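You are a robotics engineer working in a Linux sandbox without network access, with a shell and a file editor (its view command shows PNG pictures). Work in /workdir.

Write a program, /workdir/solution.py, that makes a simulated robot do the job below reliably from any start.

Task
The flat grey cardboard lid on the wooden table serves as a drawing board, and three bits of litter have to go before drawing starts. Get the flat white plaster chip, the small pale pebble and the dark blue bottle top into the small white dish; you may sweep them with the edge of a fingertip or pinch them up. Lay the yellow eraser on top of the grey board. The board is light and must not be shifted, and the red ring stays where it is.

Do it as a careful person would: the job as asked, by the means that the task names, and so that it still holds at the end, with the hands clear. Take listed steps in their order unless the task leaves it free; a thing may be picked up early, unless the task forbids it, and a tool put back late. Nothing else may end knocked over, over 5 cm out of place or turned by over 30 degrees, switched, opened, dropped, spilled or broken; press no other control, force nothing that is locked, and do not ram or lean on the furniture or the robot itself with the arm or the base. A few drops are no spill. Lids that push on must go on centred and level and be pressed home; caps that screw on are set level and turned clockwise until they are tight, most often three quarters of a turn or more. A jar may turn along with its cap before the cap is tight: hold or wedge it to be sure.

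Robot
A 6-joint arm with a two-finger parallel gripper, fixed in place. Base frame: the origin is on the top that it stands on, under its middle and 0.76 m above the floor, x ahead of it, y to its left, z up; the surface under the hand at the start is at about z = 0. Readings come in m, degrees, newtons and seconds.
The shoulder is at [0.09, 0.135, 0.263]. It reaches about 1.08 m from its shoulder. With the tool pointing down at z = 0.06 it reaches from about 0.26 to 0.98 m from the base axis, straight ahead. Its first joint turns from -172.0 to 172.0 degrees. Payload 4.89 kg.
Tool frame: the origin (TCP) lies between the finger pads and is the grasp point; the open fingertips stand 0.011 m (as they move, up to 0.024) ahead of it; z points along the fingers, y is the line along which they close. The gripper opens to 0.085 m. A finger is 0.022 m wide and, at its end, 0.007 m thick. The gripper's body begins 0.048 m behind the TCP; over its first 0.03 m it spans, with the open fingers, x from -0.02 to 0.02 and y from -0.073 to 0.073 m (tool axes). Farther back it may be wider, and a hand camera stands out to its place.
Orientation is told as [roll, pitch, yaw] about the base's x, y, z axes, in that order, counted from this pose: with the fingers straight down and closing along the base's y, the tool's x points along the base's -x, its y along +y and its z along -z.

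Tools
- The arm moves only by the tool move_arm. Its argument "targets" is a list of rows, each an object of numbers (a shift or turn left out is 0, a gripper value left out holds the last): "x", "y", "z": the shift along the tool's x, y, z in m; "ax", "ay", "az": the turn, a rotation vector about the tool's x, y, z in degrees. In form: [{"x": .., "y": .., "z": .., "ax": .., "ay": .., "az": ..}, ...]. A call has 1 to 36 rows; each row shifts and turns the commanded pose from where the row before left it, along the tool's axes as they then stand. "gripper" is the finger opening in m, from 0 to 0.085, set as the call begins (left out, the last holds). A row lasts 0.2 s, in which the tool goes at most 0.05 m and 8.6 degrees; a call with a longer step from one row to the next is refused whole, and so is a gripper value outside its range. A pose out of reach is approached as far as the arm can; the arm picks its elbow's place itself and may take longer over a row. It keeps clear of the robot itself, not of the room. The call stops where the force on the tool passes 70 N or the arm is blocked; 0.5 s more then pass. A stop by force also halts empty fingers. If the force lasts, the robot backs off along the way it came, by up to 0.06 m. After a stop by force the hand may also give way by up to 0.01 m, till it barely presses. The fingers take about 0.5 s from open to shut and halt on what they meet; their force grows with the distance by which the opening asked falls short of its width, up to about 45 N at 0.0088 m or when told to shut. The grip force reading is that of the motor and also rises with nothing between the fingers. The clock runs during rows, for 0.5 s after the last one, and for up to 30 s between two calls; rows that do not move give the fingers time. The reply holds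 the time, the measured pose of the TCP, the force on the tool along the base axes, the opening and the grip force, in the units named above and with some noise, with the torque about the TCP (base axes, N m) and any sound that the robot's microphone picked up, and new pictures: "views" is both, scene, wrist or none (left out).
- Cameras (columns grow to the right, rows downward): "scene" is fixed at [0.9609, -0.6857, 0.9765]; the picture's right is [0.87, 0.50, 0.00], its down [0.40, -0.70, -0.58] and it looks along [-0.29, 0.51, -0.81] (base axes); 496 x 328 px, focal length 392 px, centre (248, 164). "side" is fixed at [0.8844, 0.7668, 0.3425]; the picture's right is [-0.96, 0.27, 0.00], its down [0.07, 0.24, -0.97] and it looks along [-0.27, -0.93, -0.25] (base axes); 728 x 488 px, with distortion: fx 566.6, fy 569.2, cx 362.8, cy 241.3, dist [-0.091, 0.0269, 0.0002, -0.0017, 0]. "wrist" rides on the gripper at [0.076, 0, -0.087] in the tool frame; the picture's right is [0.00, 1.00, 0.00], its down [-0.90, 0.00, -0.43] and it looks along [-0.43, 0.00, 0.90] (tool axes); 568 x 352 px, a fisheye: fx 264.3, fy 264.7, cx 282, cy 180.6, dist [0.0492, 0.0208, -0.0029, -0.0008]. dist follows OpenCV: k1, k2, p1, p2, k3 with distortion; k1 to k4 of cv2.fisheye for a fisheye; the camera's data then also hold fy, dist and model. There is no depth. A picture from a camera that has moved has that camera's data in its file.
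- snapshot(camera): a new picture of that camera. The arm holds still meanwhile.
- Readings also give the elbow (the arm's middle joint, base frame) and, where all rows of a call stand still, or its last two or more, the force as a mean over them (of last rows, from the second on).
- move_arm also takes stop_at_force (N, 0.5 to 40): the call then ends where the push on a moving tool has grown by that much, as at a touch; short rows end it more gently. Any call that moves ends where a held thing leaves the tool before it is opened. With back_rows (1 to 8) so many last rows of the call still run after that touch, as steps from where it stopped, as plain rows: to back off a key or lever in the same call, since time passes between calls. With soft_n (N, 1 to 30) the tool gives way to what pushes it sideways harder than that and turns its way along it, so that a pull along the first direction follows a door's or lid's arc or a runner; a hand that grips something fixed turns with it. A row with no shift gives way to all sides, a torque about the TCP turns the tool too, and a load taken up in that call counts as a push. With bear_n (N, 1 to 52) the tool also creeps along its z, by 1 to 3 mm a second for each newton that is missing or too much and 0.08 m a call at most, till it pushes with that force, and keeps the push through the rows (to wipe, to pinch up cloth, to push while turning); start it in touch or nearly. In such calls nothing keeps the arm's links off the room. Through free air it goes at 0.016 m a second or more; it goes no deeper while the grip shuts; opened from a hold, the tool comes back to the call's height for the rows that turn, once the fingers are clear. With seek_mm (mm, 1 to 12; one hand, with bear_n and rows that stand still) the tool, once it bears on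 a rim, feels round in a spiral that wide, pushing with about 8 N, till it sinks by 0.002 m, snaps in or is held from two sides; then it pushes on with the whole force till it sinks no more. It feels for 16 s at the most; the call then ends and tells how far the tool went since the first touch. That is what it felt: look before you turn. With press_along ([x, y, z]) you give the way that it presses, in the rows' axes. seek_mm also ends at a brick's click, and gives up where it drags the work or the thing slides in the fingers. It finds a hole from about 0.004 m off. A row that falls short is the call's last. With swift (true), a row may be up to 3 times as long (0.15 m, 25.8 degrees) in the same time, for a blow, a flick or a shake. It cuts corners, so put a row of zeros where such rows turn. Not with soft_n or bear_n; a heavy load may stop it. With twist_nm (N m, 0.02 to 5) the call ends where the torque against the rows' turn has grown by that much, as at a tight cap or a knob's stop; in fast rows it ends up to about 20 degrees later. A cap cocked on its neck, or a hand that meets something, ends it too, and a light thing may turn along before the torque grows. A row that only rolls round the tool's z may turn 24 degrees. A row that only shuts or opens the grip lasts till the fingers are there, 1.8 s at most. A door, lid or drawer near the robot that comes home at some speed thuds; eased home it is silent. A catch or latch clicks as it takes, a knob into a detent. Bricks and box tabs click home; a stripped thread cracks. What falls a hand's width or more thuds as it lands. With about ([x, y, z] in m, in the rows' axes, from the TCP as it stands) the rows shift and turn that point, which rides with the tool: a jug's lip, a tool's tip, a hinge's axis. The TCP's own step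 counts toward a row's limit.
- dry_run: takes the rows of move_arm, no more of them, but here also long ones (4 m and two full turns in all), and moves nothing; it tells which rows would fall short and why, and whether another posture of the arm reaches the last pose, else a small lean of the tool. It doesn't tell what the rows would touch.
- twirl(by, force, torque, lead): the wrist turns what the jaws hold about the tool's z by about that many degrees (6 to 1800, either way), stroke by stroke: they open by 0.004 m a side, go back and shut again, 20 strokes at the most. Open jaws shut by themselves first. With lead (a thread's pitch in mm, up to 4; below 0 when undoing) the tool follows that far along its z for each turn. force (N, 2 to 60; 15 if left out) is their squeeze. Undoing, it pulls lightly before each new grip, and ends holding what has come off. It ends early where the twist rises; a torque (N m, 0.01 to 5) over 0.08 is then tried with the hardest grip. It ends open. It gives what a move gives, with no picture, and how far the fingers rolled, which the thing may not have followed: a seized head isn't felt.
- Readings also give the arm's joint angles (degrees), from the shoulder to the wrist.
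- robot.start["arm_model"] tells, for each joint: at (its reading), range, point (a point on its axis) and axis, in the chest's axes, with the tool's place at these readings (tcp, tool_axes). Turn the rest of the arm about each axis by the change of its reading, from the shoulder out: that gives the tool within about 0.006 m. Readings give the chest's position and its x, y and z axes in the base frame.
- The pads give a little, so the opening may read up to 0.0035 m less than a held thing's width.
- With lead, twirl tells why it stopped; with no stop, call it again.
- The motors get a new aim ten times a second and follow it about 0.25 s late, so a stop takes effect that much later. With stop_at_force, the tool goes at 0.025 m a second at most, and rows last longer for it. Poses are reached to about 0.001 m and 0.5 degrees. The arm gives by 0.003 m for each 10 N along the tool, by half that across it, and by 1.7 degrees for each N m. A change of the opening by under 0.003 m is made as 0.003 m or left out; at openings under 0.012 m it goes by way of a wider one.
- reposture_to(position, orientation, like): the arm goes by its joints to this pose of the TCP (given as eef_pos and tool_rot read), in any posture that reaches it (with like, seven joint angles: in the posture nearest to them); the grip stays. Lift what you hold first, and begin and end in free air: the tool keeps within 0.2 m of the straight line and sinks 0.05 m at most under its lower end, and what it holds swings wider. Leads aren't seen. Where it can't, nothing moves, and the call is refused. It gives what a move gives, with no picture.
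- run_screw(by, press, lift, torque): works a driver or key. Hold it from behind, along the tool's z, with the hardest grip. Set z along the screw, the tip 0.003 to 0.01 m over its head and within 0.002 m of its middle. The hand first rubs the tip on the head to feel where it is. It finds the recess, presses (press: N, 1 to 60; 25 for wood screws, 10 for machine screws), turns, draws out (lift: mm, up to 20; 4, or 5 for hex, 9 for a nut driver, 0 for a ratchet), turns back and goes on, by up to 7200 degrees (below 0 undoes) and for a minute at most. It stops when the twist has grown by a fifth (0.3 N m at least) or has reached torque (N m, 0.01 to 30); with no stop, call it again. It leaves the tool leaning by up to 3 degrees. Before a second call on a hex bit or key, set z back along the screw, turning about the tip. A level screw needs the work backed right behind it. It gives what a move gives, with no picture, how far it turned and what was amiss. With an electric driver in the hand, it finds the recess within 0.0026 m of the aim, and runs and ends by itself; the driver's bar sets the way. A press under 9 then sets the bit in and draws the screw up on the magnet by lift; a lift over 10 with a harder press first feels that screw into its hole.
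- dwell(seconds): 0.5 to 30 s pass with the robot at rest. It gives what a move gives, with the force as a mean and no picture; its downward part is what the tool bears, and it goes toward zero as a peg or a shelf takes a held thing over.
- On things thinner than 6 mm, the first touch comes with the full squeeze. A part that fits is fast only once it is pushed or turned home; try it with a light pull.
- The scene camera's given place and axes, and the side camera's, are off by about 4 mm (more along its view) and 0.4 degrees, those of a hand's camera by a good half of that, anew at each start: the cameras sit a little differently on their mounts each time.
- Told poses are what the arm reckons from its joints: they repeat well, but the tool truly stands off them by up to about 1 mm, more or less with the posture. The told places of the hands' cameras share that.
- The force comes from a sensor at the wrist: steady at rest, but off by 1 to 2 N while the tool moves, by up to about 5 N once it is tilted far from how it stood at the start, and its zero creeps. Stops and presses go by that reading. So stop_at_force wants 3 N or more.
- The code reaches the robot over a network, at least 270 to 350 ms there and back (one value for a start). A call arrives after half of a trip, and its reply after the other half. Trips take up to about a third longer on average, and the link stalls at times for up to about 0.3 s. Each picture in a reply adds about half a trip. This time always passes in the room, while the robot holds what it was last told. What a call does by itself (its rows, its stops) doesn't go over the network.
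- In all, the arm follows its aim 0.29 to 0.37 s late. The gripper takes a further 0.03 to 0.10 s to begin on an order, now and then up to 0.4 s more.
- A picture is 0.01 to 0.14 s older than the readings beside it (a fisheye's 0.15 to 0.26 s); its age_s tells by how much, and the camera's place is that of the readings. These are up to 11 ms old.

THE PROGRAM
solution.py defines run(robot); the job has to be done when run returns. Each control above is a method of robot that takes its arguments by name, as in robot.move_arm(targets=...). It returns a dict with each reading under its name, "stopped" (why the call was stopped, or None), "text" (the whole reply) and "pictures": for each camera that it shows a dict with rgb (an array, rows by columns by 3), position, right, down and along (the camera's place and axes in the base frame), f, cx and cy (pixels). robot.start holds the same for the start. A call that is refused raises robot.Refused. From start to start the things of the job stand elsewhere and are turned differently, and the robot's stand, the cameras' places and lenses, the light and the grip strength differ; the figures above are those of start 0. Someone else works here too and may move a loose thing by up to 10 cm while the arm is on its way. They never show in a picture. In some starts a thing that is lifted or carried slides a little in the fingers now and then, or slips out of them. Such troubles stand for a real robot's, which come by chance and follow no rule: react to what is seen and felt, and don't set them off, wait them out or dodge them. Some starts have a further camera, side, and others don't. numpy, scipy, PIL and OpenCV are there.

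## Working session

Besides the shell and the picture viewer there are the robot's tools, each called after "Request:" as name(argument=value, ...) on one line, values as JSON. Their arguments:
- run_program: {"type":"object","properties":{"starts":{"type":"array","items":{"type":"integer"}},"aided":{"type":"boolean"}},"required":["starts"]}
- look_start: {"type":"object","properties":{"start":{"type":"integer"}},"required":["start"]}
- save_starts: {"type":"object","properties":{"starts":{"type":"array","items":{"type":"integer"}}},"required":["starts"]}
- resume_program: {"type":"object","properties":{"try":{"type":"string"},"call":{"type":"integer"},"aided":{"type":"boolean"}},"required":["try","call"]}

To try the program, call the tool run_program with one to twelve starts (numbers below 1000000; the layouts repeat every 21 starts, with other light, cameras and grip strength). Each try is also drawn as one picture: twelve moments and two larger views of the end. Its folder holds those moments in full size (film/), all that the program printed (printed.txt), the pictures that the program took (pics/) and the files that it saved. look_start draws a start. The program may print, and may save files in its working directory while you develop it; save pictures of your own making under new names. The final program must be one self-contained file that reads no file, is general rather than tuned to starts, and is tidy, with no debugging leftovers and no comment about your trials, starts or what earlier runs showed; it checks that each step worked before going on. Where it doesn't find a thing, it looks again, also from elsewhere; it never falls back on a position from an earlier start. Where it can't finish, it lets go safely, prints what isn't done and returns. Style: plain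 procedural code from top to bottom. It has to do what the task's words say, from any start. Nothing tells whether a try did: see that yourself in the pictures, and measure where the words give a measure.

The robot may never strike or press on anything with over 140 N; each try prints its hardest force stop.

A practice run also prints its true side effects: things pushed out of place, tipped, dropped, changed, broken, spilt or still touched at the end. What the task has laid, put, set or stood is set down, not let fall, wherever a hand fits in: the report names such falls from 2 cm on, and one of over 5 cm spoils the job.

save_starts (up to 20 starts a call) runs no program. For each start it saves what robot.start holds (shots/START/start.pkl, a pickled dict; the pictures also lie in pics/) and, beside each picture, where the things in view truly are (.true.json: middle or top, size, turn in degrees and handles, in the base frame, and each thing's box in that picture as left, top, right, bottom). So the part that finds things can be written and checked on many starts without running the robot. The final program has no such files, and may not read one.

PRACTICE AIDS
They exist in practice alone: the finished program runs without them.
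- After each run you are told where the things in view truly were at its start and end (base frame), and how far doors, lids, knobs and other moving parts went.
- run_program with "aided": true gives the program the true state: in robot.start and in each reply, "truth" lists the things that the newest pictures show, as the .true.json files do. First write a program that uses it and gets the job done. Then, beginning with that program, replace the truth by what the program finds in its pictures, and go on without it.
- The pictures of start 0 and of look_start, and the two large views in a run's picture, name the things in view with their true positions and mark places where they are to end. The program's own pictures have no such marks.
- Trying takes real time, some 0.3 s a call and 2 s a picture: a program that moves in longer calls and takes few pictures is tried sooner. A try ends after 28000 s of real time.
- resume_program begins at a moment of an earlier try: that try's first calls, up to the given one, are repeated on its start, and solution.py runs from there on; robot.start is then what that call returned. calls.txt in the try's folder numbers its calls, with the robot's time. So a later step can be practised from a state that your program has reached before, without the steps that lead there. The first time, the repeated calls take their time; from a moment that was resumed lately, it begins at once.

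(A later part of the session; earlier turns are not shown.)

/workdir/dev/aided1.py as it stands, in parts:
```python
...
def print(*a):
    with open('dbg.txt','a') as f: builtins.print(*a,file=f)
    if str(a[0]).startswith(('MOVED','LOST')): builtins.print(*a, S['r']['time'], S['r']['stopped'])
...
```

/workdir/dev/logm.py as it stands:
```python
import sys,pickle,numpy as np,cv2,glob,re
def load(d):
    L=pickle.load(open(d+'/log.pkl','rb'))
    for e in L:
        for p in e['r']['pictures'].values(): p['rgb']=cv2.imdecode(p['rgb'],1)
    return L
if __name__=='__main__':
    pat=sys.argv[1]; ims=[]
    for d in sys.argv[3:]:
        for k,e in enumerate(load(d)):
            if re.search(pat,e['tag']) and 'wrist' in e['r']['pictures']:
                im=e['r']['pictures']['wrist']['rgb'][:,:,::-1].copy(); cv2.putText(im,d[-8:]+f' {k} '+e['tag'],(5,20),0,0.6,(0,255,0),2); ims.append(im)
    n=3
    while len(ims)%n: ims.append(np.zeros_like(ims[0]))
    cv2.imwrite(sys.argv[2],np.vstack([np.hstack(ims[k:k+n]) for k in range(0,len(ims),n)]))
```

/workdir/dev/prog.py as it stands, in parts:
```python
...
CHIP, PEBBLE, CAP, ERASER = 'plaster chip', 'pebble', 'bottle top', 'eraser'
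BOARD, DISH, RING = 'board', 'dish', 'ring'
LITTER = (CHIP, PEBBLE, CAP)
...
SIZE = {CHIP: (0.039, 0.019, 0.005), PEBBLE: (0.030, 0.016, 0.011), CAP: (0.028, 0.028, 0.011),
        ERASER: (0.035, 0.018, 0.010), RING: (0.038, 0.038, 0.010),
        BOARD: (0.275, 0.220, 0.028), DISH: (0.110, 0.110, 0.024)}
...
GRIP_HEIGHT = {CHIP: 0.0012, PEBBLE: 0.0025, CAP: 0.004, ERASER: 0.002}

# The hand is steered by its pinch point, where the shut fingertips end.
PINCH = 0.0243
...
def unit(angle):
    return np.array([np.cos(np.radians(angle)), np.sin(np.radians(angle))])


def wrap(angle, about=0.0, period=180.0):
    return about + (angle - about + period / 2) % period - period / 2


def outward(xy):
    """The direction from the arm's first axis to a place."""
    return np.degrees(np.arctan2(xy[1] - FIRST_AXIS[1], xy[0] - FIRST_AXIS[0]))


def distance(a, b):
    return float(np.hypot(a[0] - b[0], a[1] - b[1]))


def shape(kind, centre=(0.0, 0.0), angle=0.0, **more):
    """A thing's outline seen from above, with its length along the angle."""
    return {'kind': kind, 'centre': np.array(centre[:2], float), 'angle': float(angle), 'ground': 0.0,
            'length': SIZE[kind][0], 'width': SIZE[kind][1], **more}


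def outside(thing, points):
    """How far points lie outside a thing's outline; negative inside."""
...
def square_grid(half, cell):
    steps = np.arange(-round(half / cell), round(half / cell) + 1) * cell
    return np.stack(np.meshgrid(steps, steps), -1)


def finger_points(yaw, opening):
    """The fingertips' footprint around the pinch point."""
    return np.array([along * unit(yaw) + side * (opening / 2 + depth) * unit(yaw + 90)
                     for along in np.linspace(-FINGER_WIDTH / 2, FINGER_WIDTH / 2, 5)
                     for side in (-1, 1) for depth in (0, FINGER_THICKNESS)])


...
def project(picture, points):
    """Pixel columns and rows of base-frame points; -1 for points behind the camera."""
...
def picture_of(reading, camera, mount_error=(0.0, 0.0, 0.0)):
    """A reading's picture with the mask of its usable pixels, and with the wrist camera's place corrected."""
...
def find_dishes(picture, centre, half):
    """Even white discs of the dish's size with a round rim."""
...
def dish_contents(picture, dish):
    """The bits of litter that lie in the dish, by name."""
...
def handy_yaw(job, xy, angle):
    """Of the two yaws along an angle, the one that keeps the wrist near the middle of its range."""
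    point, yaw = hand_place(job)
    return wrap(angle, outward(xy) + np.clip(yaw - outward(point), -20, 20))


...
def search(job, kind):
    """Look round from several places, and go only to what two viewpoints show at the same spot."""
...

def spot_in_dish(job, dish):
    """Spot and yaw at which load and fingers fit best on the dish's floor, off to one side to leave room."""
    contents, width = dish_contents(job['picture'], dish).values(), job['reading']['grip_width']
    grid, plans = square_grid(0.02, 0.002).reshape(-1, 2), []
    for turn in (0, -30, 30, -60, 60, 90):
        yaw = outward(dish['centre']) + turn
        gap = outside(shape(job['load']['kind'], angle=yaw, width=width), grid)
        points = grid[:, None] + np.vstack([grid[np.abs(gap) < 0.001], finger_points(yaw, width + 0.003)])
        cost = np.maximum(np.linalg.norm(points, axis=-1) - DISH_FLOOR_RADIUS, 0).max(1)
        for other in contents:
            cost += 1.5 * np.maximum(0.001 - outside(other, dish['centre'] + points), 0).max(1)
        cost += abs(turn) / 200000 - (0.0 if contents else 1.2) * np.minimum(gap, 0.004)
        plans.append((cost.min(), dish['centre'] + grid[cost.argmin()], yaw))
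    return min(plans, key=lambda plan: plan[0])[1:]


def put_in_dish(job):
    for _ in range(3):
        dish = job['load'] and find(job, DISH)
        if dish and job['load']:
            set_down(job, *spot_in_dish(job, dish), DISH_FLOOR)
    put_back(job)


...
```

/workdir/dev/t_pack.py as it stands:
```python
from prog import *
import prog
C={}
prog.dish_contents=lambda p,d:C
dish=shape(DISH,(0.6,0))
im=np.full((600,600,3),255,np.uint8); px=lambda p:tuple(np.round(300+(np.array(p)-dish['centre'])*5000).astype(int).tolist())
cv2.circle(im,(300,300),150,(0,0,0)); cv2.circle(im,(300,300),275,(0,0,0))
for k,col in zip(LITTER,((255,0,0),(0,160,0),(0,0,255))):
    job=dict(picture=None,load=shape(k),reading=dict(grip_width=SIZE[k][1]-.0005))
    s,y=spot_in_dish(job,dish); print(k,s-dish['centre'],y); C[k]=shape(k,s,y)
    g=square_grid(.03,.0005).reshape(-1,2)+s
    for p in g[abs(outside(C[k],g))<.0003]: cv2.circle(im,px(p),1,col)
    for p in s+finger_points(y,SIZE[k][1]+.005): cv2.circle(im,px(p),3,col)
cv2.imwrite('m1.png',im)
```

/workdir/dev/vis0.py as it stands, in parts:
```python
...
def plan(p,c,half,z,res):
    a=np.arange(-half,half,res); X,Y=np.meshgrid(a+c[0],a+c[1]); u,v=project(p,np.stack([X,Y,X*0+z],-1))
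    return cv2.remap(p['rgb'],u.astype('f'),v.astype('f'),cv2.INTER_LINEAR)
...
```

View /workdir/dev/m1.png

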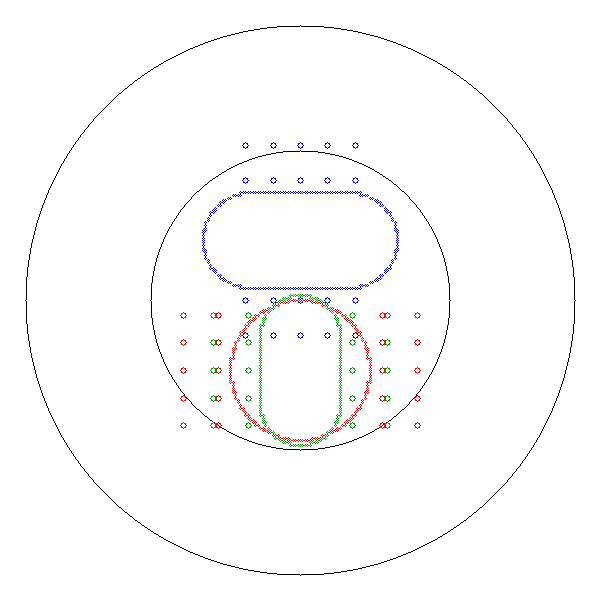

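```bash
cd /workdir/dev && cat > t_pack2.py <<'E'
from prog import *
from scipy.optimize import differential_evolution
g=square_grid(.02,.002).reshape(-1,2)
B={k:g[outside(shape(k),g)<0] for k in LITTER}
rng=np.random.default_rng(0); noise=np.array([[0,0],[.002,0],[-.002,0],[0,.002],[0,-.002]])
F={k:finger_points(0,SIZE[k][1]+.002) for k in LITTER}
def falls(v):
    C=[];out=[]
    for k,(x,y,a) in zip(LITTER,v.reshape(3,3)):
        R=np.array([unit(a),unit(a+90)]); pts=np.vstack([B[k],F[k]])@R+(x,y); lift=np.r_[np.zeros(len(B[k])),np.full(len(F[k]),GRIP_HEIGHT[k])]
        P=pts[None]+noise[:,None]
        h=np.maximum(np.linalg.norm(P,axis=-1)-.03,0)*.72
        for o in C: h=np.maximum(h,np.clip(-outside(o,P)*3,0,SIZE[o['kind']][2]))
        out.append(np.maximum((h-lift).max(1),0).mean()); C.append(shape(k,(x,y),a))
    return np.array(out)
print(falls(np.array([0,-.014,0,-.015,.013,90,.012,.014,0])))
for seed in range(3):
    r=differential_evolution(lambda v:np.sum(falls(v)**2)*1e6,[(-.02,.02),(-.025,0),(0,0.01)]+[(-.025,.025),(-.025,.025),(-90,90)]*2,seed=seed,maxiter=150,popsize=12,polish=False)
    print(r.x.round(3),falls(r.x))
E
python3 t_pack2.py
```

```text
[0.00145623 0.00414201 0.0051719 ]
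[-1.0000e-03 -1.0000e-02  1.0000e-02  7.0000e-03 -1.6000e-02  8.5626e+01
  1.0000e-03  1.4000e-02  8.6671e+01] [9.81771272e-06 5.00000000e-03 0.00000000e+00]
[ 0.0000e+00 -1.3000e-02  3.0000e-03  1.1000e-02  1.2000e-02  6.2861e+01
 -1.4000e-02  1.1000e-02 -3.3214e+01] [0.00077583 0.00069581 0.00137405]
[ 0.0000e+00 -1.3000e-02  6.0000e-03  1.1000e-02  1.2000e-02  6.5742e+01
 -1.4000e-02  1.1000e-02 -3.2799e+01] [0.00079669 0.00064018 0.00139003]
```

```bash
cd /workdir/dev && python3 - <<'E'
s=open('prog.py').read()
a=s.index("def spot_in_dish"); b=s.index("def put_in_dish")
s=s[:a]+'''def spot_in_dish(job, dish):
    """The load's place and yaw in the dish, with the whole arrangement turned to miss what lies there."""
    kind, contents = job['load']['kind'], dish_contents(job['picture'], dish).values()
    radius, bearing, angle = DISH_PLACES[kind]
    plans = []
    for turn in range(-180, 180, 10):
        ahead = outward(dish['centre']) + turn
        spot, yaw = dish['centre'] + radius * unit(ahead + bearing), ahead + angle
        points = spot + np.vstack([np.linspace(-0.5, 0.5, 5)[:, None] * SIZE[kind][0] * unit(yaw),
                                   finger_points(yaw, job['reading']['grip_width'])])
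        overlap = sum(np.maximum(-outside(other, points), 0).mean() * SIZE[other['kind']][2] for other in contents)
        plans.append((overlap + 2e-8 * abs(turn), spot, handy_yaw(job, spot, yaw)))
    return min(plans, key=lambda plan: plan[0])[1:]


'''+s[b:]
s=s.replace('''# The hand is steered''','''# Places on the dish's floor that leave room for the fingers: distance and bearing from its middle, and yaw.
DISH_PLACES = {CHIP: (0.013, -90, 0), PEBBLE: (0.016, 47, 63), CAP: (0.018, 142, -33)}

# The hand is steered''')
open('prog.py','w').write(s)
t=open('t_pack.py').read().replace("job=dict(picture=None,load=shape(k),reading=dict(grip_width=SIZE[k][1]-.0005))","job=dict(picture=None,load=shape(k),reading=dict(grip_width=SIZE[k][1]-.0005,eef_pos=[.6,0,.07],tool_rot=[0,0,0]))")
open('t_pack.py','w').write(t)
E
python3 t_pack.py
cat > harness.py <<'E'

# ================= development harness =================
import pickle as _pickle, builtins as _b, traceback as _tb, time as _time
_H = {'log': [], 'T': {}, 'r': None, 'job': None, 'stack': [], 'n': 0, 'faults': FAULTS, 'used': set()}
def _dbg(*a):
    with open('dbg.txt', 'a') as f: _b.print(f"{_H['r']['time']:6.1f} #{_H['n']}", '  ' * len(_H['stack']), *a, file=f)
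def _fmt(v):
    if isinstance(v, dict) and 'kind' in v:
        n = {BOARD: 'shoe box lid', DISH: 'trinket dish', RING: 'curtain ring'}.get(v['kind'], v['kind']); t = _H['T'].get(n)
        e = '' if not t else f" err {np.round(1000 * (v['centre'] - t['centre'][:2]), 1)} {wrap(v['angle'] - t['yaw'] - (0 if v['kind'] == BOARD else 90)):.0f}deg"
        return f"<{v['kind']} {np.round(v['centre'], 3)} a{v['angle']:.0f} g{v['ground']} {1000*v['length']:.0f}x{1000*v['width']:.0f} s{v.get('score', 0):.3f}{e}>"
    if isinstance(v, dict) and 'robot' in v: return ''
    if isinstance(v, dict) and 'rgb' in v: return 'pic'
    if isinstance(v, dict): return _fmt(list(v.values()))
    if isinstance(v, (list, tuple)): return '[' + ' '.join(map(_fmt, v)) + ']'
    if isinstance(v, (np.ndarray, float, np.floating)): return str(np.round(v, 4))
    return str(v)
def _trace(name, enter=True):
    f = globals()[name]
    def g(*a, **k):
        if a and isinstance(a[0], dict) and 'robot' in a[0]: _H['job'] = a[0]
        if enter: _dbg(name, ' '.join(map(_fmt, a)))
        _H['stack'].append(name + (' ' + (a[1] if isinstance(a[1], str) else a[1].get('kind', '')) if len(a) > 1 and isinstance(a[1], (str, dict)) else ''))
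        try: out = f(*a, **k)
        finally: _H['stack'].pop()
        if out is not None or not enter: _dbg(name, '->', _fmt(out))
        if name == 'calibrate_wrist_camera': _dbg('mount', _fmt(a[0]['mount_error']))
        return out
    globals()[name] = g
for _n in 'survey calibrate_wrist_camera close_in search look_over_board look_into_dish pick_up put_in_dish put_on_board set_down release clear_away lay_eraser inspect'.split(): _trace(_n)
for _n in 'sightings dish_contents plan_grasp spot_in_dish feel_down fingertip_height'.split(): _trace(_n, False)
class _Spy:
    def __init__(s, robot):
        s.robot = robot; s.Refused = robot.Refused; s.start = s.note(robot.start)
    def note(s, r):
        for t in r.get('truth') or []:
            old = _H['T'].get(t['name'])
            if old and distance(old['centre'], t['centre']) > 0.004: _dbg('TRUTH', t['name'], old['centre'], '->', t['centre'], 'tilt', t.get('tilt'))
            _H['T'][t['name']] = t
        if 'eef_pos' in r: _H['r'] = r
        if r.get('pictures'):
            rr = {k: v for k, v in {**_H['r'], **r}.items() if k != 'pictures'}
            rr['pictures'] = {c: {**p, 'rgb': cv2.imencode('.png', p['rgb'])[1]} for c, p in r['pictures'].items()}
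            _H['log'].append(dict(tag='/'.join(_H['stack']), r=rr, T=dict(_H['T']), n=_H['n'], mount=None if not _H['job'] else _H['job']['mount_error'].copy()))
        return {k: v for k, v in r.items() if k != 'truth'}
    def move_arm(s, **k):
        job = _H['job']
        if job and job['load'] and len(k['targets']) > 5 and 'stop_at_force' not in k:
            kind = job['load']['kind']
            if kind in _H['faults'] and kind not in _H['used'] and 'put' in ' '.join(_H['stack']):
                _H['used'].add(kind); n = max(1, int(len(k['targets']) * _H['faults'][kind])); _H['n'] += 2
                s.note(s.robot.move_arm(targets=k['targets'][:n]))
                r = s.note(s.robot.move_arm(targets=k['targets'][n:n + 2] or [{}], gripper=min(job['opening'] + 0.012, 0.085)))
                _dbg('INJECTED DROP', kind); r['grip_width'] = job['opening']; r['stopped'] = 'injected'
                return r
        _H['n'] += 1; r = s.note(s.robot.move_arm(**k))
        _dbg('.', len(k['targets']), {a: _fmt(b) for a, b in k.items() if a != 'targets'} or '', r['eef_pos'], r['tool_rot'], 'F', r['wrist_force'], 'w', r['grip_width'], r['gripper_force'], (r['stopped'] or '')[:60], r.get('sound', '') or '')
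        return r
    def snapshot(s, **k):
        _H['n'] += 1; return s.note(s.robot.snapshot(**k))
_run = run
def run(robot):
    try: _run(_Spy(robot))
    except Exception:
        _tb.print_exc(); raise
    finally:
        _pickle.dump(_H['log'], open('log.pkl', 'wb')); _b.print('t', _H['r']['time'], 'calls', _H['n'], 'cpu', round(_time.process_time()))
E
cat > build.sh <<'E'
#!/bin/bash
# usage: build.sh 'FAULTS dict'  -> solution.py with the harness
cd /workdir; { cat dev/prog.py; echo "FAULTS = ${1:-{\}}"; cat dev/harness.py; } > solution.py; python3 -c "import solution"
E
chmod +x build.sh; ./build.sh; grep -n "^FAULTS" ../solution.py
```

```text
plaster chip [ 0.    -0.013] 0.0
pebble [0.01091197 0.01170166] 63.0
bottle top [-0.01418419  0.01108191] -33.0
805:FAULTS = {}
```

Request:
run_program(starts=[16,17,18,20], aided=true)

```text
start 16: the program ran to its end; ended at 213 s after 103 calls; force stops 0; side effects: none; picture: runs/012_start16/film.png
truly, at the start (base frame, m): plaster chip middle [0.323, -0.447, 0.031], turned 23.0 degrees; trinket dish middle [0.706, -0.583, 0.012], turned -143.0 degrees; pebble middle [0.352, -0.545, 0.032], turned 23.0 degrees; bottle top middle [0.241, -0.537, 0.034], turned 23.0 degrees; eraser middle [0.477, -0.222, 0.005], turned 31.0 degrees; shoe box lid middle [0.278, -0.521, 0.014], turned 23.0 degrees
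truly, at the end (base frame, m): plaster chip middle [0.699, -0.592, 0.011], turned 47.0 degrees; trinket dish middle [0.706, -0.583, 0.012], turned -143.0 degrees; pebble middle [0.724, -0.581, 0.012], turned 97.0 degrees; bottle top middle [0.708, -0.562, 0.014], turned 11.0 degrees; eraser middle [0.279, -0.519, 0.033], turned 23.0 degrees; shoe box lid middle [0.278, -0.521, 0.014], turned 23.0 degrees
Not done: the pebble is not seen in the dish.
t 212.5 calls 103 cpu 10

start 17: the program ran to its end; ended at 210 s after 95 calls; force stops 0; side effects: none; picture: runs/012_start17/film.png
truly, at the start (base frame, m): plaster chip middle [0.602, -0.671, 0.031], turned -110.0 degrees; trinket dish middle [0.607, -0.051, 0.012], turned 46.0 degrees; pebble middle [0.51, -0.626, 0.032], turned -110.0 degrees; bottle top middle [0.592, -0.55, 0.034], turned -110.0 degrees; eraser middle [0.181, -0.542, 0.005], turned -38.0 degrees; shoe box lid middle [0.578, -0.588, 0.014], turned -110.0 degrees; curtain ring middle [0.31, -0.207, 0.005], turned 90.0 degrees
truly, at the end (base frame, m): plaster chip middle [0.609, -0.063, 0.011], turned -96.0 degrees; trinket dish middle [0.607, -0.051, 0.012], turned 46.0 degrees; pebble middle [0.617, -0.037, 0.012], turned -29.0 degrees; bottle top middle [0.591, -0.039, 0.016], turned -95.0 degrees; eraser middle [0.576, -0.59, 0.033], turned 41.0 degrees; shoe box lid middle [0.578, -0.588, 0.014], turned -110.0 degrees
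Done: the litter is in the dish and the eraser lies on the board.
t 209.9 calls 95 cpu 9

start 18: the program ran to its end; ended at 198 s after 95 calls; force stops 0; side effects: none; picture: runs/012_start18/film.png
truly, at the start (base frame, m): plaster chip middle [0.319, -0.351, 0.031], turned 174.0 degrees; trinket dish middle [0.612, -0.672, 0.012], turned -22.0 degrees; pebble middle [0.341, -0.251, 0.032], turned 174.0 degrees; bottle top middle [0.434, -0.313, 0.034], turned 174.0 degrees; eraser middle [0.522, -0.031, 0.005], turned 12.0 degrees; shoe box lid middle [0.395, -0.308, 0.014], turned 174.0 degrees
truly, at the end (base frame, m): plaster chip middle [0.606, -0.683, 0.011], turned -138.0 degrees; trinket dish middle [0.612, -0.672, 0.012], turned -22.0 degrees; pebble middle [0.628, -0.673, 0.012], turned -89.0 degrees; bottle top middle [0.612, -0.651, 0.014], turned 132.0 degrees; eraser middle [0.394, -0.308, 0.033], turned 48.0 degrees; shoe box lid middle [0.395, -0.308, 0.014], turned 174.0 degrees; curtain ring middle [0.674, -0.264, 0.005], turned -45.0 degrees
Done: the litter is in the dish and the eraser lies on the board.
t 198.0 calls 95 cpu 8

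start 20: the program ran to its end; ended at 201 s after 95 calls; force stops 0; side effects: none; picture: runs/012_start20/film.png
truly, at the start (base frame, m): plaster chip middle [0.554, -0.29, 0.031], turned -27.0 degrees; trinket dish middle [0.596, -0.523, 0.012], turned -44.0 degrees; pebble middle [0.497, -0.375, 0.032], turned -27.0 degrees; bottle top middle [0.433, -0.284, 0.034], turned -27.0 degrees; eraser middle [0.647, 0.212, 0.005], turned 142.0 degrees; shoe box lid middle [0.468, -0.302, 0.014], turned -27.0 degrees
truly, at the end (base frame, m): plaster chip middle [0.588, -0.532, 0.011], turned 45.0 degrees; trinket dish middle [0.596, -0.523, 0.012], turned -44.0 degrees; pebble middle [0.614, -0.522, 0.012], turned 95.0 degrees; bottle top middle [0.59, -0.505, 0.014], turned -58.0 degrees; eraser middle [0.471, -0.303, 0.033], turned 54.0 degrees; shoe box lid middle [0.468, -0.303, 0.014], turned -27.0 degrees; curtain ring middle [0.713, -0.135, 0.005], turned -45.0 degrees
Done: the litter is in the dish and the eraser lies on the board.
t 201.2 calls 95 cpu 8
```

```bash
cd /workdir && grep -v ' \. ' runs/012_start16/dbg.txt | cut -c1-260
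```

```text
   0.0 #0  survey 
   0.0 #0    sightings -> [<dish [ 0.71  -0.591] a0 g0.0 110x110 s0.874 err [ 3.6 -7.7] 53deg>]
   0.0 #0    sightings -> [<board [ 0.281 -0.524] a22 g0.0 275x220 s0.637 err [ 2.8 -3.3] -0deg>]
   0.0 #0    sightings -> [<eraser [ 0.479 -0.228] a116 g0.0 36x22 s1.000 err [ 2. -6.] -5deg>]
   0.0 #0  close_in  <dish [ 0.71  -0.591] a0 g0.0 110x110 s0.874 err [ 3.6 -7.7] 53deg>
   6.6 #2    sightings -> [<dish [ 0.708 -0.582] a0 g0.0 110x110 s0.934 err [1.6 1.3] 53deg>]
   6.6 #2  close_in -> <dish [ 0.708 -0.582] a0 g0.0 110x110 s0.934 err [1.6 1.3] 53deg>
   6.6 #2  calibrate_wrist_camera 
  10.9 #4    sightings -> [<dish [ 0.709 -0.583] a0 g0.0 110x110 s0.924 err [2.6 0.3] 53deg>]
  16.4 #6    sightings -> [<dish [ 0.707 -0.583] a0 g0.0 110x110 s0.929 err [0.6 0.3] 53deg>]
  19.9 #8    sightings -> [<dish [ 0.708 -0.582] a0 g0.0 110x110 s0.934 err [1.6 1.3] 53deg>]
  19.9 #8  mount [0.0008 0.0008 0.    ]
  19.9 #8  look_over_board 
  19.9 #8    close_in  <board [ 0.281 -0.524] a22 g0.0 275x220 s0.637 err [ 2.8 -3.3] -0deg>
  23.9 #10      sightings -> [<board [ 0.281 -0.521] a22 g0.0 275x220 s0.734 err [ 2.8 -0.3] -0deg>]
  23.9 #10    close_in -> <board [ 0.281 -0.521] a22 g0.0 275x220 s0.734 err [ 2.8 -0.3] -0deg>
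  23.9 #10  look_over_board -> [<pebble [ 0.354 -0.544] a123 g0.028 24x16 s0.776 err [2.  0.5] 10deg> <plaster chip [ 0.325 -0.449] a110 g0.028 37x19 s0.986 err [ 1.9 -2.4] -3deg> <bottle top [ 0.243 -0.538] a66 g0.028 32x29 s0.991 err [ 1.7 -0.8] -47deg>]
  23.9 #10  clear_away  plaster chip
  23.9 #10    close_in  <plaster chip [ 0.325 -0.449] a110 g0.028 37x19 s0.986 err [ 1.9 -2.4] -3deg>
  26.7 #12      sightings -> [<plaster chip [ 0.325 -0.448] a112 g0.028 38x20 s0.993 err [ 1.7 -1.1] -1deg>]
  28.7 #14      sightings -> [<plaster chip [ 0.325 -0.448] a112 g0.028 38x20 s0.986 err [ 1.5 -0.5] -1deg>]
  28.7 #14    close_in -> <plaster chip [ 0.325 -0.448] a112 g0.028 38x20 s0.986 err [ 1.5 -0.5] -1deg>
  28.7 #14    pick_up  <plaster chip [ 0.325 -0.448] a112 g0.028 38x20 s0.986 err [ 1.5 -0.5] -1deg>
  28.7 #14      plan_grasp -> [[ 0.3245 -0.4475] -68.1618 0.041 0.019]
  38.2 #17      feel_down -> True
  38.2 #17      fingertip_height -> 0.0278
  38.2 #17      fingertip_height -> 0.026
  42.5 #20    pick_up -> True
  42.5 #20    put_in_dish 
  42.5 #20      close_in  <dish [ 0.708 -0.582] a0 g0.0 110x110 s0.934 err [1.6 1.3] 53deg>
  42.5 #21        TRUTH plaster chip [0.324, -0.447, 0.048] -> [0.73, -0.601, 0.049] tilt 0
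  47.0 #22        sightings -> [<dish [ 0.708 -0.583] a0 g0.0 110x110 s0.873 err [1.6 0.3] 53deg>]
  47.0 #22      close_in -> <dish [ 0.708 -0.583] a0 g0.0 110x110 s0.873 err [1.6 0.3] 53deg>
  47.0 #22        dish_contents -> []
  47.0 #22      spot_in_dish -> [[ 0.6989 -0.5924] -41.9826]
  47.0 #22      set_down  [ 0.6989 -0.5924] -41.9826 0.008
  47.0 #23        TRUTH plaster chip [0.73, -0.601, 0.049] -> [0.698, -0.594, 0.049] tilt 1
  55.9 #25        feel_down -> True
  55.9 #25        release 
  60.5 #28    look_into_dish  [plaster chip]
  60.5 #28      close_in  <dish [ 0.708 -0.583] a0 g0.0 110x110 s0.873 err [1.6 0.3] 53deg>
  61.8 #30        sightings -> [<dish [ 0.709 -0.583] a0 g0.0 110x110 s0.934 err [2.6 0.3] 53deg>]
  61.8 #30      close_in -> <dish [ 0.709 -0.583] a0 g0.0 110x110 s0.934 err [2.6 0.3] 53deg>
  61.8 #30      dish_contents -> [<plaster chip [ 0.702 -0.594] a135 g0.0 39x19 s0.060 err [ 2.6 -1.7] -2deg>]
  61.8 #30    look_into_dish -> {'plaster chip'}
  61.8 #30  clear_away  pebble
  61.8 #30    close_in  <pebble [ 0.354 -0.544] a123 g0.028 24x16 s0.776 err [2.  0.5] 10deg>
  65.8 #32      sightings -> [<pebble [ 0.354 -0.545] a123 g0.028 25x16 s0.836 err [1.9 0.4] 10deg>]
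  67.7 #34      sightings -> [<pebble [ 0.354 -0.544] a124 g0.028 25x15 s0.860 err [1.7 0.8] 11deg>]
  67.7 #34    close_in -> <pebble [ 0.354 -0.544] a124 g0.028 25x15 s0.860 err [1.7 0.8] 11deg>
  67.7 #34    pick_up  <pebble [ 0.354 -0.544] a124 g0.028 25x15 s0.860 err [1.7 0.8] 11deg>
  67.7 #34      plan_grasp -> [[ 0.3537 -0.5442] -55.6382 0.038 0.016]
  76.7 #37      feel_down -> True
  76.7 #37      fingertip_height -> 0.0277
  76.7 #37      fingertip_height -> 0.0262
  81.0 #40    pick_up -> True
  81.0 #40    put_in_dish 
  81.0 #40      close_in  <dish [ 0.709 -0.583] a0 g0.0 110x110 s0.934 err [2.6 0.3] 53deg>
  81.0 #41        TRUTH pebble [0.353, -0.544, 0.049] -> [0.73, -0.605, 0.048] tilt 19
  85.1 #42        sightings -> [<dish [ 0.708 -0.583] a0 g0.0 110x110 s0.880 err [1.6 0.3] 53deg>]
  85.1 #42      close_in -> <dish [ 0.708 -0.583] a0 g0.0 110x110 s0.880 err [1.6 0.3] 53deg>
  85.1 #42        dish_contents -> [<plaster chip [ 0.701 -0.594] a135 g0.0 39x19 s0.065 err [ 1.6 -1.7] -2deg>]
  85.1 #42      spot_in_dish -> [[ 0.7235 -0.5813] 21.0174]
  85.1 #42      set_down  [ 0.7235 -0.5813] 21.0174 0.008
  85.1 #43        TRUTH pebble [0.73, -0.605, 0.048] -> [0.723, -0.582, 0.05] tilt 24
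  95.5 #45        feel_down -> True
  95.5 #45        release 
 100.7 #48    look_into_dish  [pebble]
 100.7 #48      close_in  <dish [ 0.708 -0.583] a0 g0.0 110x110 s0.880 err [1.6 0.3] 53deg>
 103.4 #50        sightings -> [<dish [ 0.708 -0.583] a0 g0.0 110x110 s0.935 err [1.6 0.3] 53deg>]
 103.4 #50      close_in -> <dish [ 0.708 -0.583] a0 g0.0 110x110 s0.935 err [1.6 0.3] 53deg>
 103.4 #50      dish_contents -> [<pebble [ 0.716 -0.584] a15 g0.0 30x16 s0.098 err [-8.4 -2.7] 10deg> <plaster chip [ 0.702 -0.593] a135 g0.0 39x19 s0.066 err [ 2.6 -0.7] -2deg>]
 103.4 #50    look_into_dish -> {'pebble', 'plaster chip'}
 103.4 #50  clear_away  bottle top
 103.4 #50    close_in  <bottle top [ 0.243 -0.538] a66 g0.028 32x29 s0.991 err [ 1.7 -0.8] -47deg>
 107.7 #52      sightings -> [<bottle top [ 0.243 -0.538] a79 g0.028 31x30 s0.993 err [ 2.1 -1. ] -34deg>]
 109.6 #54      sightings -> [<bottle top [ 0.243 -0.538] a80 g0.028 33x30 s0.961 err [ 2.4 -1.3] -33deg>]
 109.6 #54    close_in -> <bottle top [ 0.243 -0.538] a80 g0.028 33x30 s0.961 err [ 2.4 -1.3] -33deg>
 109.6 #54    pick_up  <bottle top [ 0.243 -0.538] a80 g0.028 33x30 s0.961 err [ 2.4 -1.3] -33deg>
 109.6 #54      plan_grasp -> [[ 0.2434 -0.5383] -71.1842 0.05 0.028]
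 119.5 #57      feel_down -> True
 119.5 #57      fingertip_height -> 0.0278
 119.5 #57      fingertip_height -> 0.025
 123.6 #60    pick_up -> True
 123.6 #60    put_in_dish 
 123.6 #60      close_in  <dish [ 0.708 -0.583] a0 g0.0 110x110 s0.935 err [1.6 0.3] 53deg>
 123.6 #61        TRUTH bottle top [0.243, -0.536, 0.048] -> [0.728, -0.6, 0.048] tilt 0
 128.6 #62        sightings -> [<dish [ 0.708 -0.583] a0 g0.0 110x110 s0.873 err [1.6 0.3] 53deg>]
 128.6 #62      close_in -> <dish [ 0.708 -0.583] a0 g0.0 110x110 s0.873 err [1.6 0.3] 53deg>
 128.6 #62        dish_contents -> [<pebble [ 0.713 -0.584] a0 g0.0 30x16 s0.099 err [-11.4  -2.7] -5deg> <plaster chip [ 0.702 -0.593] a135 g0.0 39x19 s0.067 err [ 2.6 -0.7] -2deg>]
 128.6 #62      spot_in_dish -> [[ 0.7076 -0.5647] -84.9826]
 128.6 #62      set_down  [ 0.7076 -0.5647] -84.9826 0.008
 128.6 #63        TRUTH bottle top [0.728, -0.6, 0.048] -> [0.707, -0.563, 0.049] tilt 0
 138.0 #65        feel_down -> True
 138.0 #65        release 
 142.6 #68    look_into_dish  [bottle top]
 142.6 #68      close_in  <dish [ 0.708 -0.583] a0 g0.0 110x110 s0.873 err [1.6 0.3] 53deg>
 144.9 #70        sightings -> [<dish [ 0.709 -0.583] a0 g0.0 110x110 s0.929 err [2.6 0.3] 53deg>]
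 144.9 #70      close_in -> <dish [ 0.709 -0.583] a0 g0.0 110x110 s0.929 err [2.6 0.3] 53deg>
 144.9 #70      dish_contents -> [<bottle top [ 0.711 -0.563] a0 g0.0 28x28 s0.000 err [ 2.7 -0.5] 79deg> <pebble [ 0.712 -0.584] a0 g0.0 30x16 s0.085 err [-12.4  -2.7] -7deg> <plaster chip [ 0.703 -0.594] a135 g0.0 39x19 s0.069 err [ 3.6 -1.7] -2deg>]
 144.9 #70    look_into_dish -> {'pebble', 'bottle top', 'plaster chip'}
 144.9 #70  lay_eraser 
 144.9 #70    look_over_board 
 144.9 #70      close_in  <board [ 0.281 -0.521] a22 g0.0 275x220 s0.734 err [ 2.8 -0.3] -0deg>
 149.0 #72        sightings -> [<board [ 0.281 -0.521] a24 g0.0 275x220 s0.780 err [ 2.8 -0.3] 1deg>]
 149.0 #72      close_in -> <board [ 0.281 -0.521] a24 g0.0 275x220 s0.780 err [ 2.8 -0.3] 1deg>
 149.0 #72    look_over_board -> [<pebble [ 0.233 -0.662] a-160 g0.028 30x9 s0.481 err [-491.   -80.8] 13deg>]
 149.0 #72    close_in  <eraser [ 0.479 -0.228] a116 g0.0 36x22 s1.000 err [ 2. -6.] -5deg>
 153.2 #74      sightings -> [<eraser [ 0.479 -0.223] a122 g0.0 38x21 s0.999 err [ 2.1 -0.6] 1deg>]
 155.2 #76      sightings -> [<eraser [ 0.479 -0.223] a122 g0.0 38x20 s0.997 err [ 2.4 -0.6] 1deg>]
 155.2 #76    close_in -> <eraser [ 0.479 -0.223] a122 g0.0 38x20 s0.997 err [ 2.4 -0.6] 1deg>
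 155.2 #76    pick_up  <eraser [ 0.479 -0.223] a122 g0.0 38x20 s0.997 err [ 2.4 -0.6] 1deg>
 155.2 #76      plan_grasp -> [[ 0.4794 -0.2226] -58.4609 0.04 0.018]
 165.2 #79      feel_down -> True
 165.2 #79      fingertip_height -> -0.0003
 165.2 #79      fingertip_height -> -0.0021
 170.0 #82    pick_up -> True
 170.0 #82    put_on_board  [<pebble [ 0.233 -0.662] a-160 g0.028 30x9 s0.481 err [-491.   -80.8] 13deg>]
 170.0 #82      set_down  [ 0.2808 -0.5213] -67.0489 0.028
 170.0 #83        TRUTH eraser [0.478, -0.221, 0.05] -> [0.28, -0.519, 0.048] tilt 0
 179.9 #85        feel_down -> True
 179.9 #85        release 
 183.8 #88    look_over_board 
 183.8 #88      close_in  <board [ 0.281 -0.521] a24 g0.0 275x220 s0.780 err [ 2.8 -0.3] 1deg>
 185.8 #90        sightings -> [<board [ 0.281 -0.521] a22 g0.0 275x220 s0.626 err [ 2.8 -0.3] -0deg>]
 185.8 #90      close_in -> <board [ 0.281 -0.521] a22 g0.0 275x220 s0.626 err [ 2.8 -0.3] -0deg>
 185.8 #90    look_over_board -> [<eraser [ 0.282 -0.52 ] a112 g0.028 33x17 s0.877 err [ 2.8 -0.9] -1deg>]
 185.8 #90  inspect 
 185.8 #90    look_into_dish  [plaster chip pebble bottle top]
 185.8 #90      close_in  <dish [ 0.709 -0.583] a0 g0.0 110x110 s0.929 err [2.6 0.3] 53deg>
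 190.3 #92        sightings -> [<dish [ 0.708 -0.582] a0 g0.0 110x110 s0.925 err [1.6 1.3] 53deg>]
 190.3 #92      close_in -> <dish [ 0.708 -0.582] a0 g0.0 110x110 s0.925 err [1.6 1.3] 53deg>
 190.3 #92      dish_contents -> [<bottle top [ 0.71  -0.562] a0 g0.0 28x28 s0.000 err [ 2.  -0.3] 79deg> <pebble [ 0.711 -0.584] a0 g0.0 30x16 s0.089 err [-13.4  -2.7] -7deg> <plaster chip [ 0.702 -0.593] a135 g0.0 39x19 s0.066 err [ 2.6 -0.7] -2deg>]
 190.3 #92    look_into_dish -> {'pebble', 'bottle top', 'plaster chip'}
 190.3 #92    look_over_board 
 190.3 #92      close_in  <board [ 0.281 -0.521] a22 g0.0 275x220 s0.626 err [ 2.8 -0.3] -0deg>
 194.4 #94        sightings -> [<board [ 0.281 -0.521] a24 g0.0 275x220 s0.628 err [ 2.8 -0.3] 1deg>]
 194.4 #94      close_in -> <board [ 0.281 -0.521] a24 g0.0 275x220 s0.628 err [ 2.8 -0.3] 1deg>
 194.4 #94    look_over_board -> [<pebble [ 0.233 -0.661] a-160 g0.028 29x8 s0.267 err [-491.   -79.7] 13deg> <eraser [ 0.281 -0.52 ] a113 g0.028 32x16 s0.854 err [ 2.1 -1.1] -0deg>]
 194.4 #94  inspect -> [pebble]
 194.4 #94  clear_away  pebble
 194.4 #94    close_in  <pebble [ 0.233 -0.661] a-160 g0.028 29x8 s0.267 err [-491.   -79.7] 13deg>
 199.2 #96      sightings -> []
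 199.2 #96    look_into_dish  [pebble]
 199.2 #96      close_in  <dish [ 0.708 -0.582] a0 g0.0 110x110 s0.925 err [1.6 1.3] 53deg>
 204.3 #98        sightings -> [<dish [ 0.708 -0.583] a0 g0.0 110x110 s0.930 err [1.6 0.3] 53deg>]
 204.3 #98      close_in -> <dish [ 0.708 -0.583] a0 g0.0 110x110 s0.930 err [1.6 0.3] 53deg>
 204.3 #98      dish_contents -> [<bottle top [ 0.71  -0.563] a0 g0.0 28x28 s0.000 err [ 2.4 -0.7] 79deg> <pebble [ 0.713 -0.584] a0 g0.0 30x16 s0.083 err [-11.4  -2.7] -7deg> <plaster chip [ 0.702 -0.593] a135 g0.0 39x19 s0.067 err [ 2.6 -0.7] -2deg>]
 204.3 #98    look_into_dish -> {'pebble', 'bottle top', 'plaster chip'}
 204.3 #98  inspect 
 204.3 #98    look_into_dish  [plaster chip pebble bottle top]
 204.3 #98      close_in  <dish [ 0.708 -0.583] a0 g0.0 110x110 s0.930 err [1.6 0.3] 53deg>
 206.2 #100        sightings -> [<dish [ 0.708 -0.583] a0 g0.0 110x110 s0.928 err [1.6 0.3] 53deg>]
 206.2 #100      close_in -> <dish [ 0.708 -0.583] a0 g0.0 110x110 s0.928 err [1.6 0.3] 53deg>
 206.2 #100      dish_contents -> [<bottle top [ 0.711 -0.563] a0 g0.0 28x28 s0.000 err [ 2.6 -0.7] 79deg> <pebble [ 0.711 -0.584] a0 g0.0 30x16 s0.088 err [-13.4  -2.7] -7deg> <plaster chip [ 0.702 -0.593] a135 g0.0 39x19 s0.069 err [ 2.6 -0.7] -2deg>]
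 206.2 #100    look_into_dish -> {'pebble', 'bottle top', 'plaster chip'}
 206.2 #100    look_over_board 
 206.2 #100      close_in  <board [ 0.281 -0.521] a24 g0.0 275x220 s0.628 err [ 2.8 -0.3] 1deg>
 210.3 #102        sightings -> [<board [ 0.281 -0.521] a24 g0.0 275x220 s0.626 err [ 2.8 -0.3] 1deg>]
 210.3 #102      close_in -> <board [ 0.281 -0.521] a24 g0.0 275x220 s0.626 err [ 2.8 -0.3] 1deg>
 210.3 #102    look_over_board -> [<pebble [ 0.232 -0.663] a-165 g0.028 28x10 s0.524 err [-491.8  -81.6] 8deg> <eraser [ 0.282 -0.52 ] a112 g0.028 33x17 s0.888 err [ 2.7 -1.3] -1deg>]
 210.3 #102  inspect -> [pebble]
```

View /workdir/runs/012_start16/film.png

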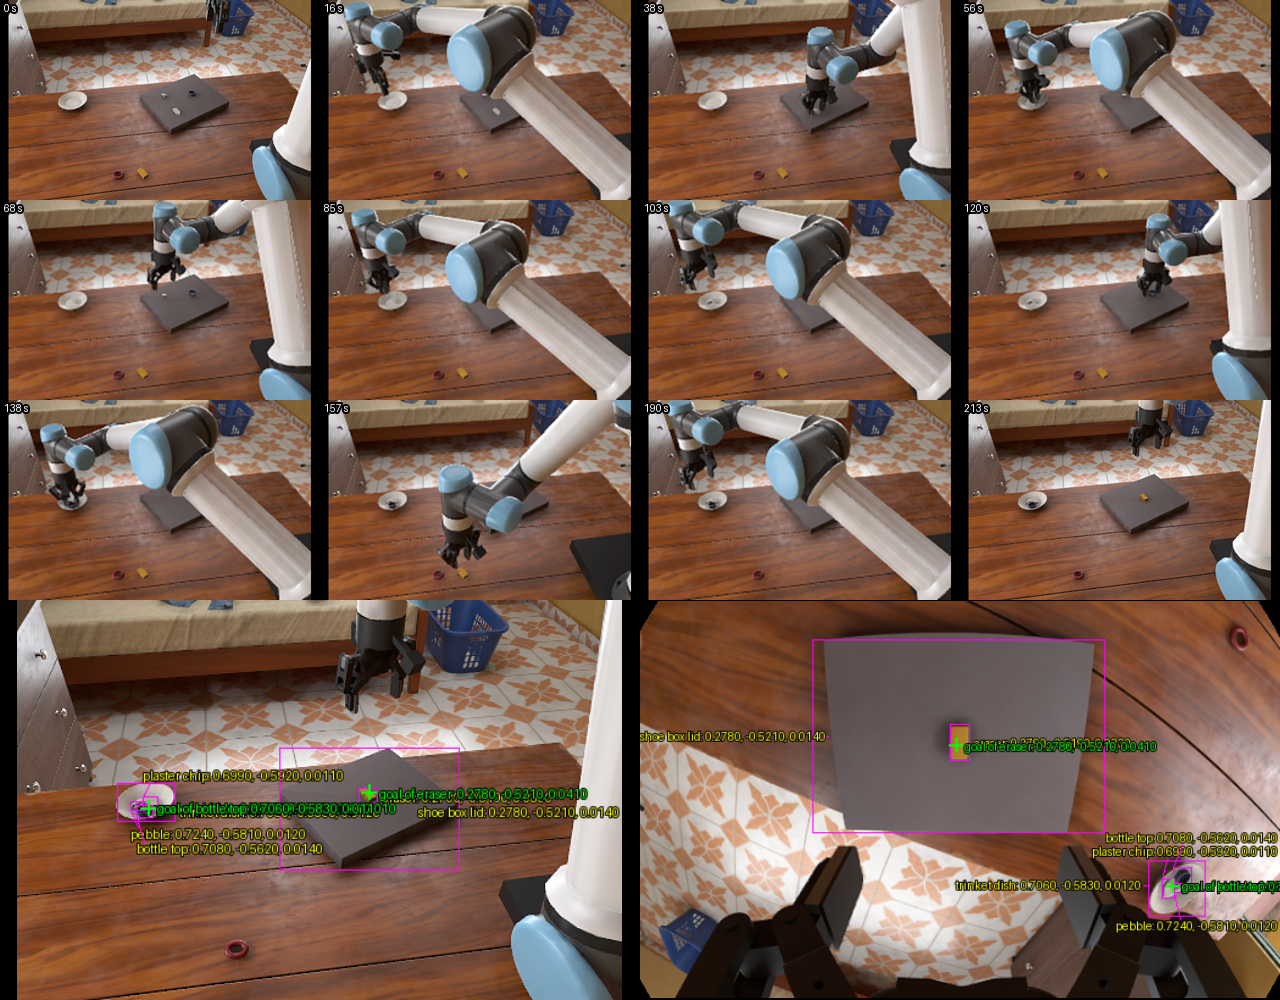

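```bash
cd /workdir && cat > dev/dm.py <<'E'
import sys,re; sys.path.insert(0,'/workdir/dev')
from logm import load
from prog import *
ims=[]
for d in sys.argv[3:]:
    for e in load(d):
        if re.search(sys.argv[1],e['tag']) and 'wrist' in e['r']['pictures']:
            p=picture_of(e['r'],'wrist',e['mount']); ds=find_dishes(p,np.array(e['T']['trinket dish']['centre'][:2]),0.05)
            if not ds: continue
            c=dish_contents(p,ds[0]); xy=square_grid(0.06,0.0005)+ds[0]['centre']; u,v=project(p,np.dstack([xy,np.full(xy.shape[:2],0.014)]))
            im=cv2.remap(p['rgb'][:,:,::-1].copy(),u,v,cv2.INTER_CUBIC)
            for k,t in c.items():
                m=np.abs(outside(t,xy))<0.0003; im[m]={CHIP:(255,0,0),PEBBLE:(0,200,0),CAP:(0,0,255)}[k]
            cv2.putText(im,d.split('_')[-1][5:]+f" {e['n']} "+' '.join(f"{k[:2]}{t.get('score',0):.3f}" for k,t in c.items() if k!=CAP),(2,14),0,0.5,(0,255,0),1); ims.append(im)
n=7
while len(ims)%n: ims.append(np.zeros_like(ims[0]))
cv2.imwrite(sys.argv[2],np.vstack([np.hstack(ims[k:k+n]) for k in range(0,len(ims),n)]))
E
python3 dev/dm.py 'clear_away.*close_in dish' dev/m1.png runs/012_*
```

```text
(no output)
```

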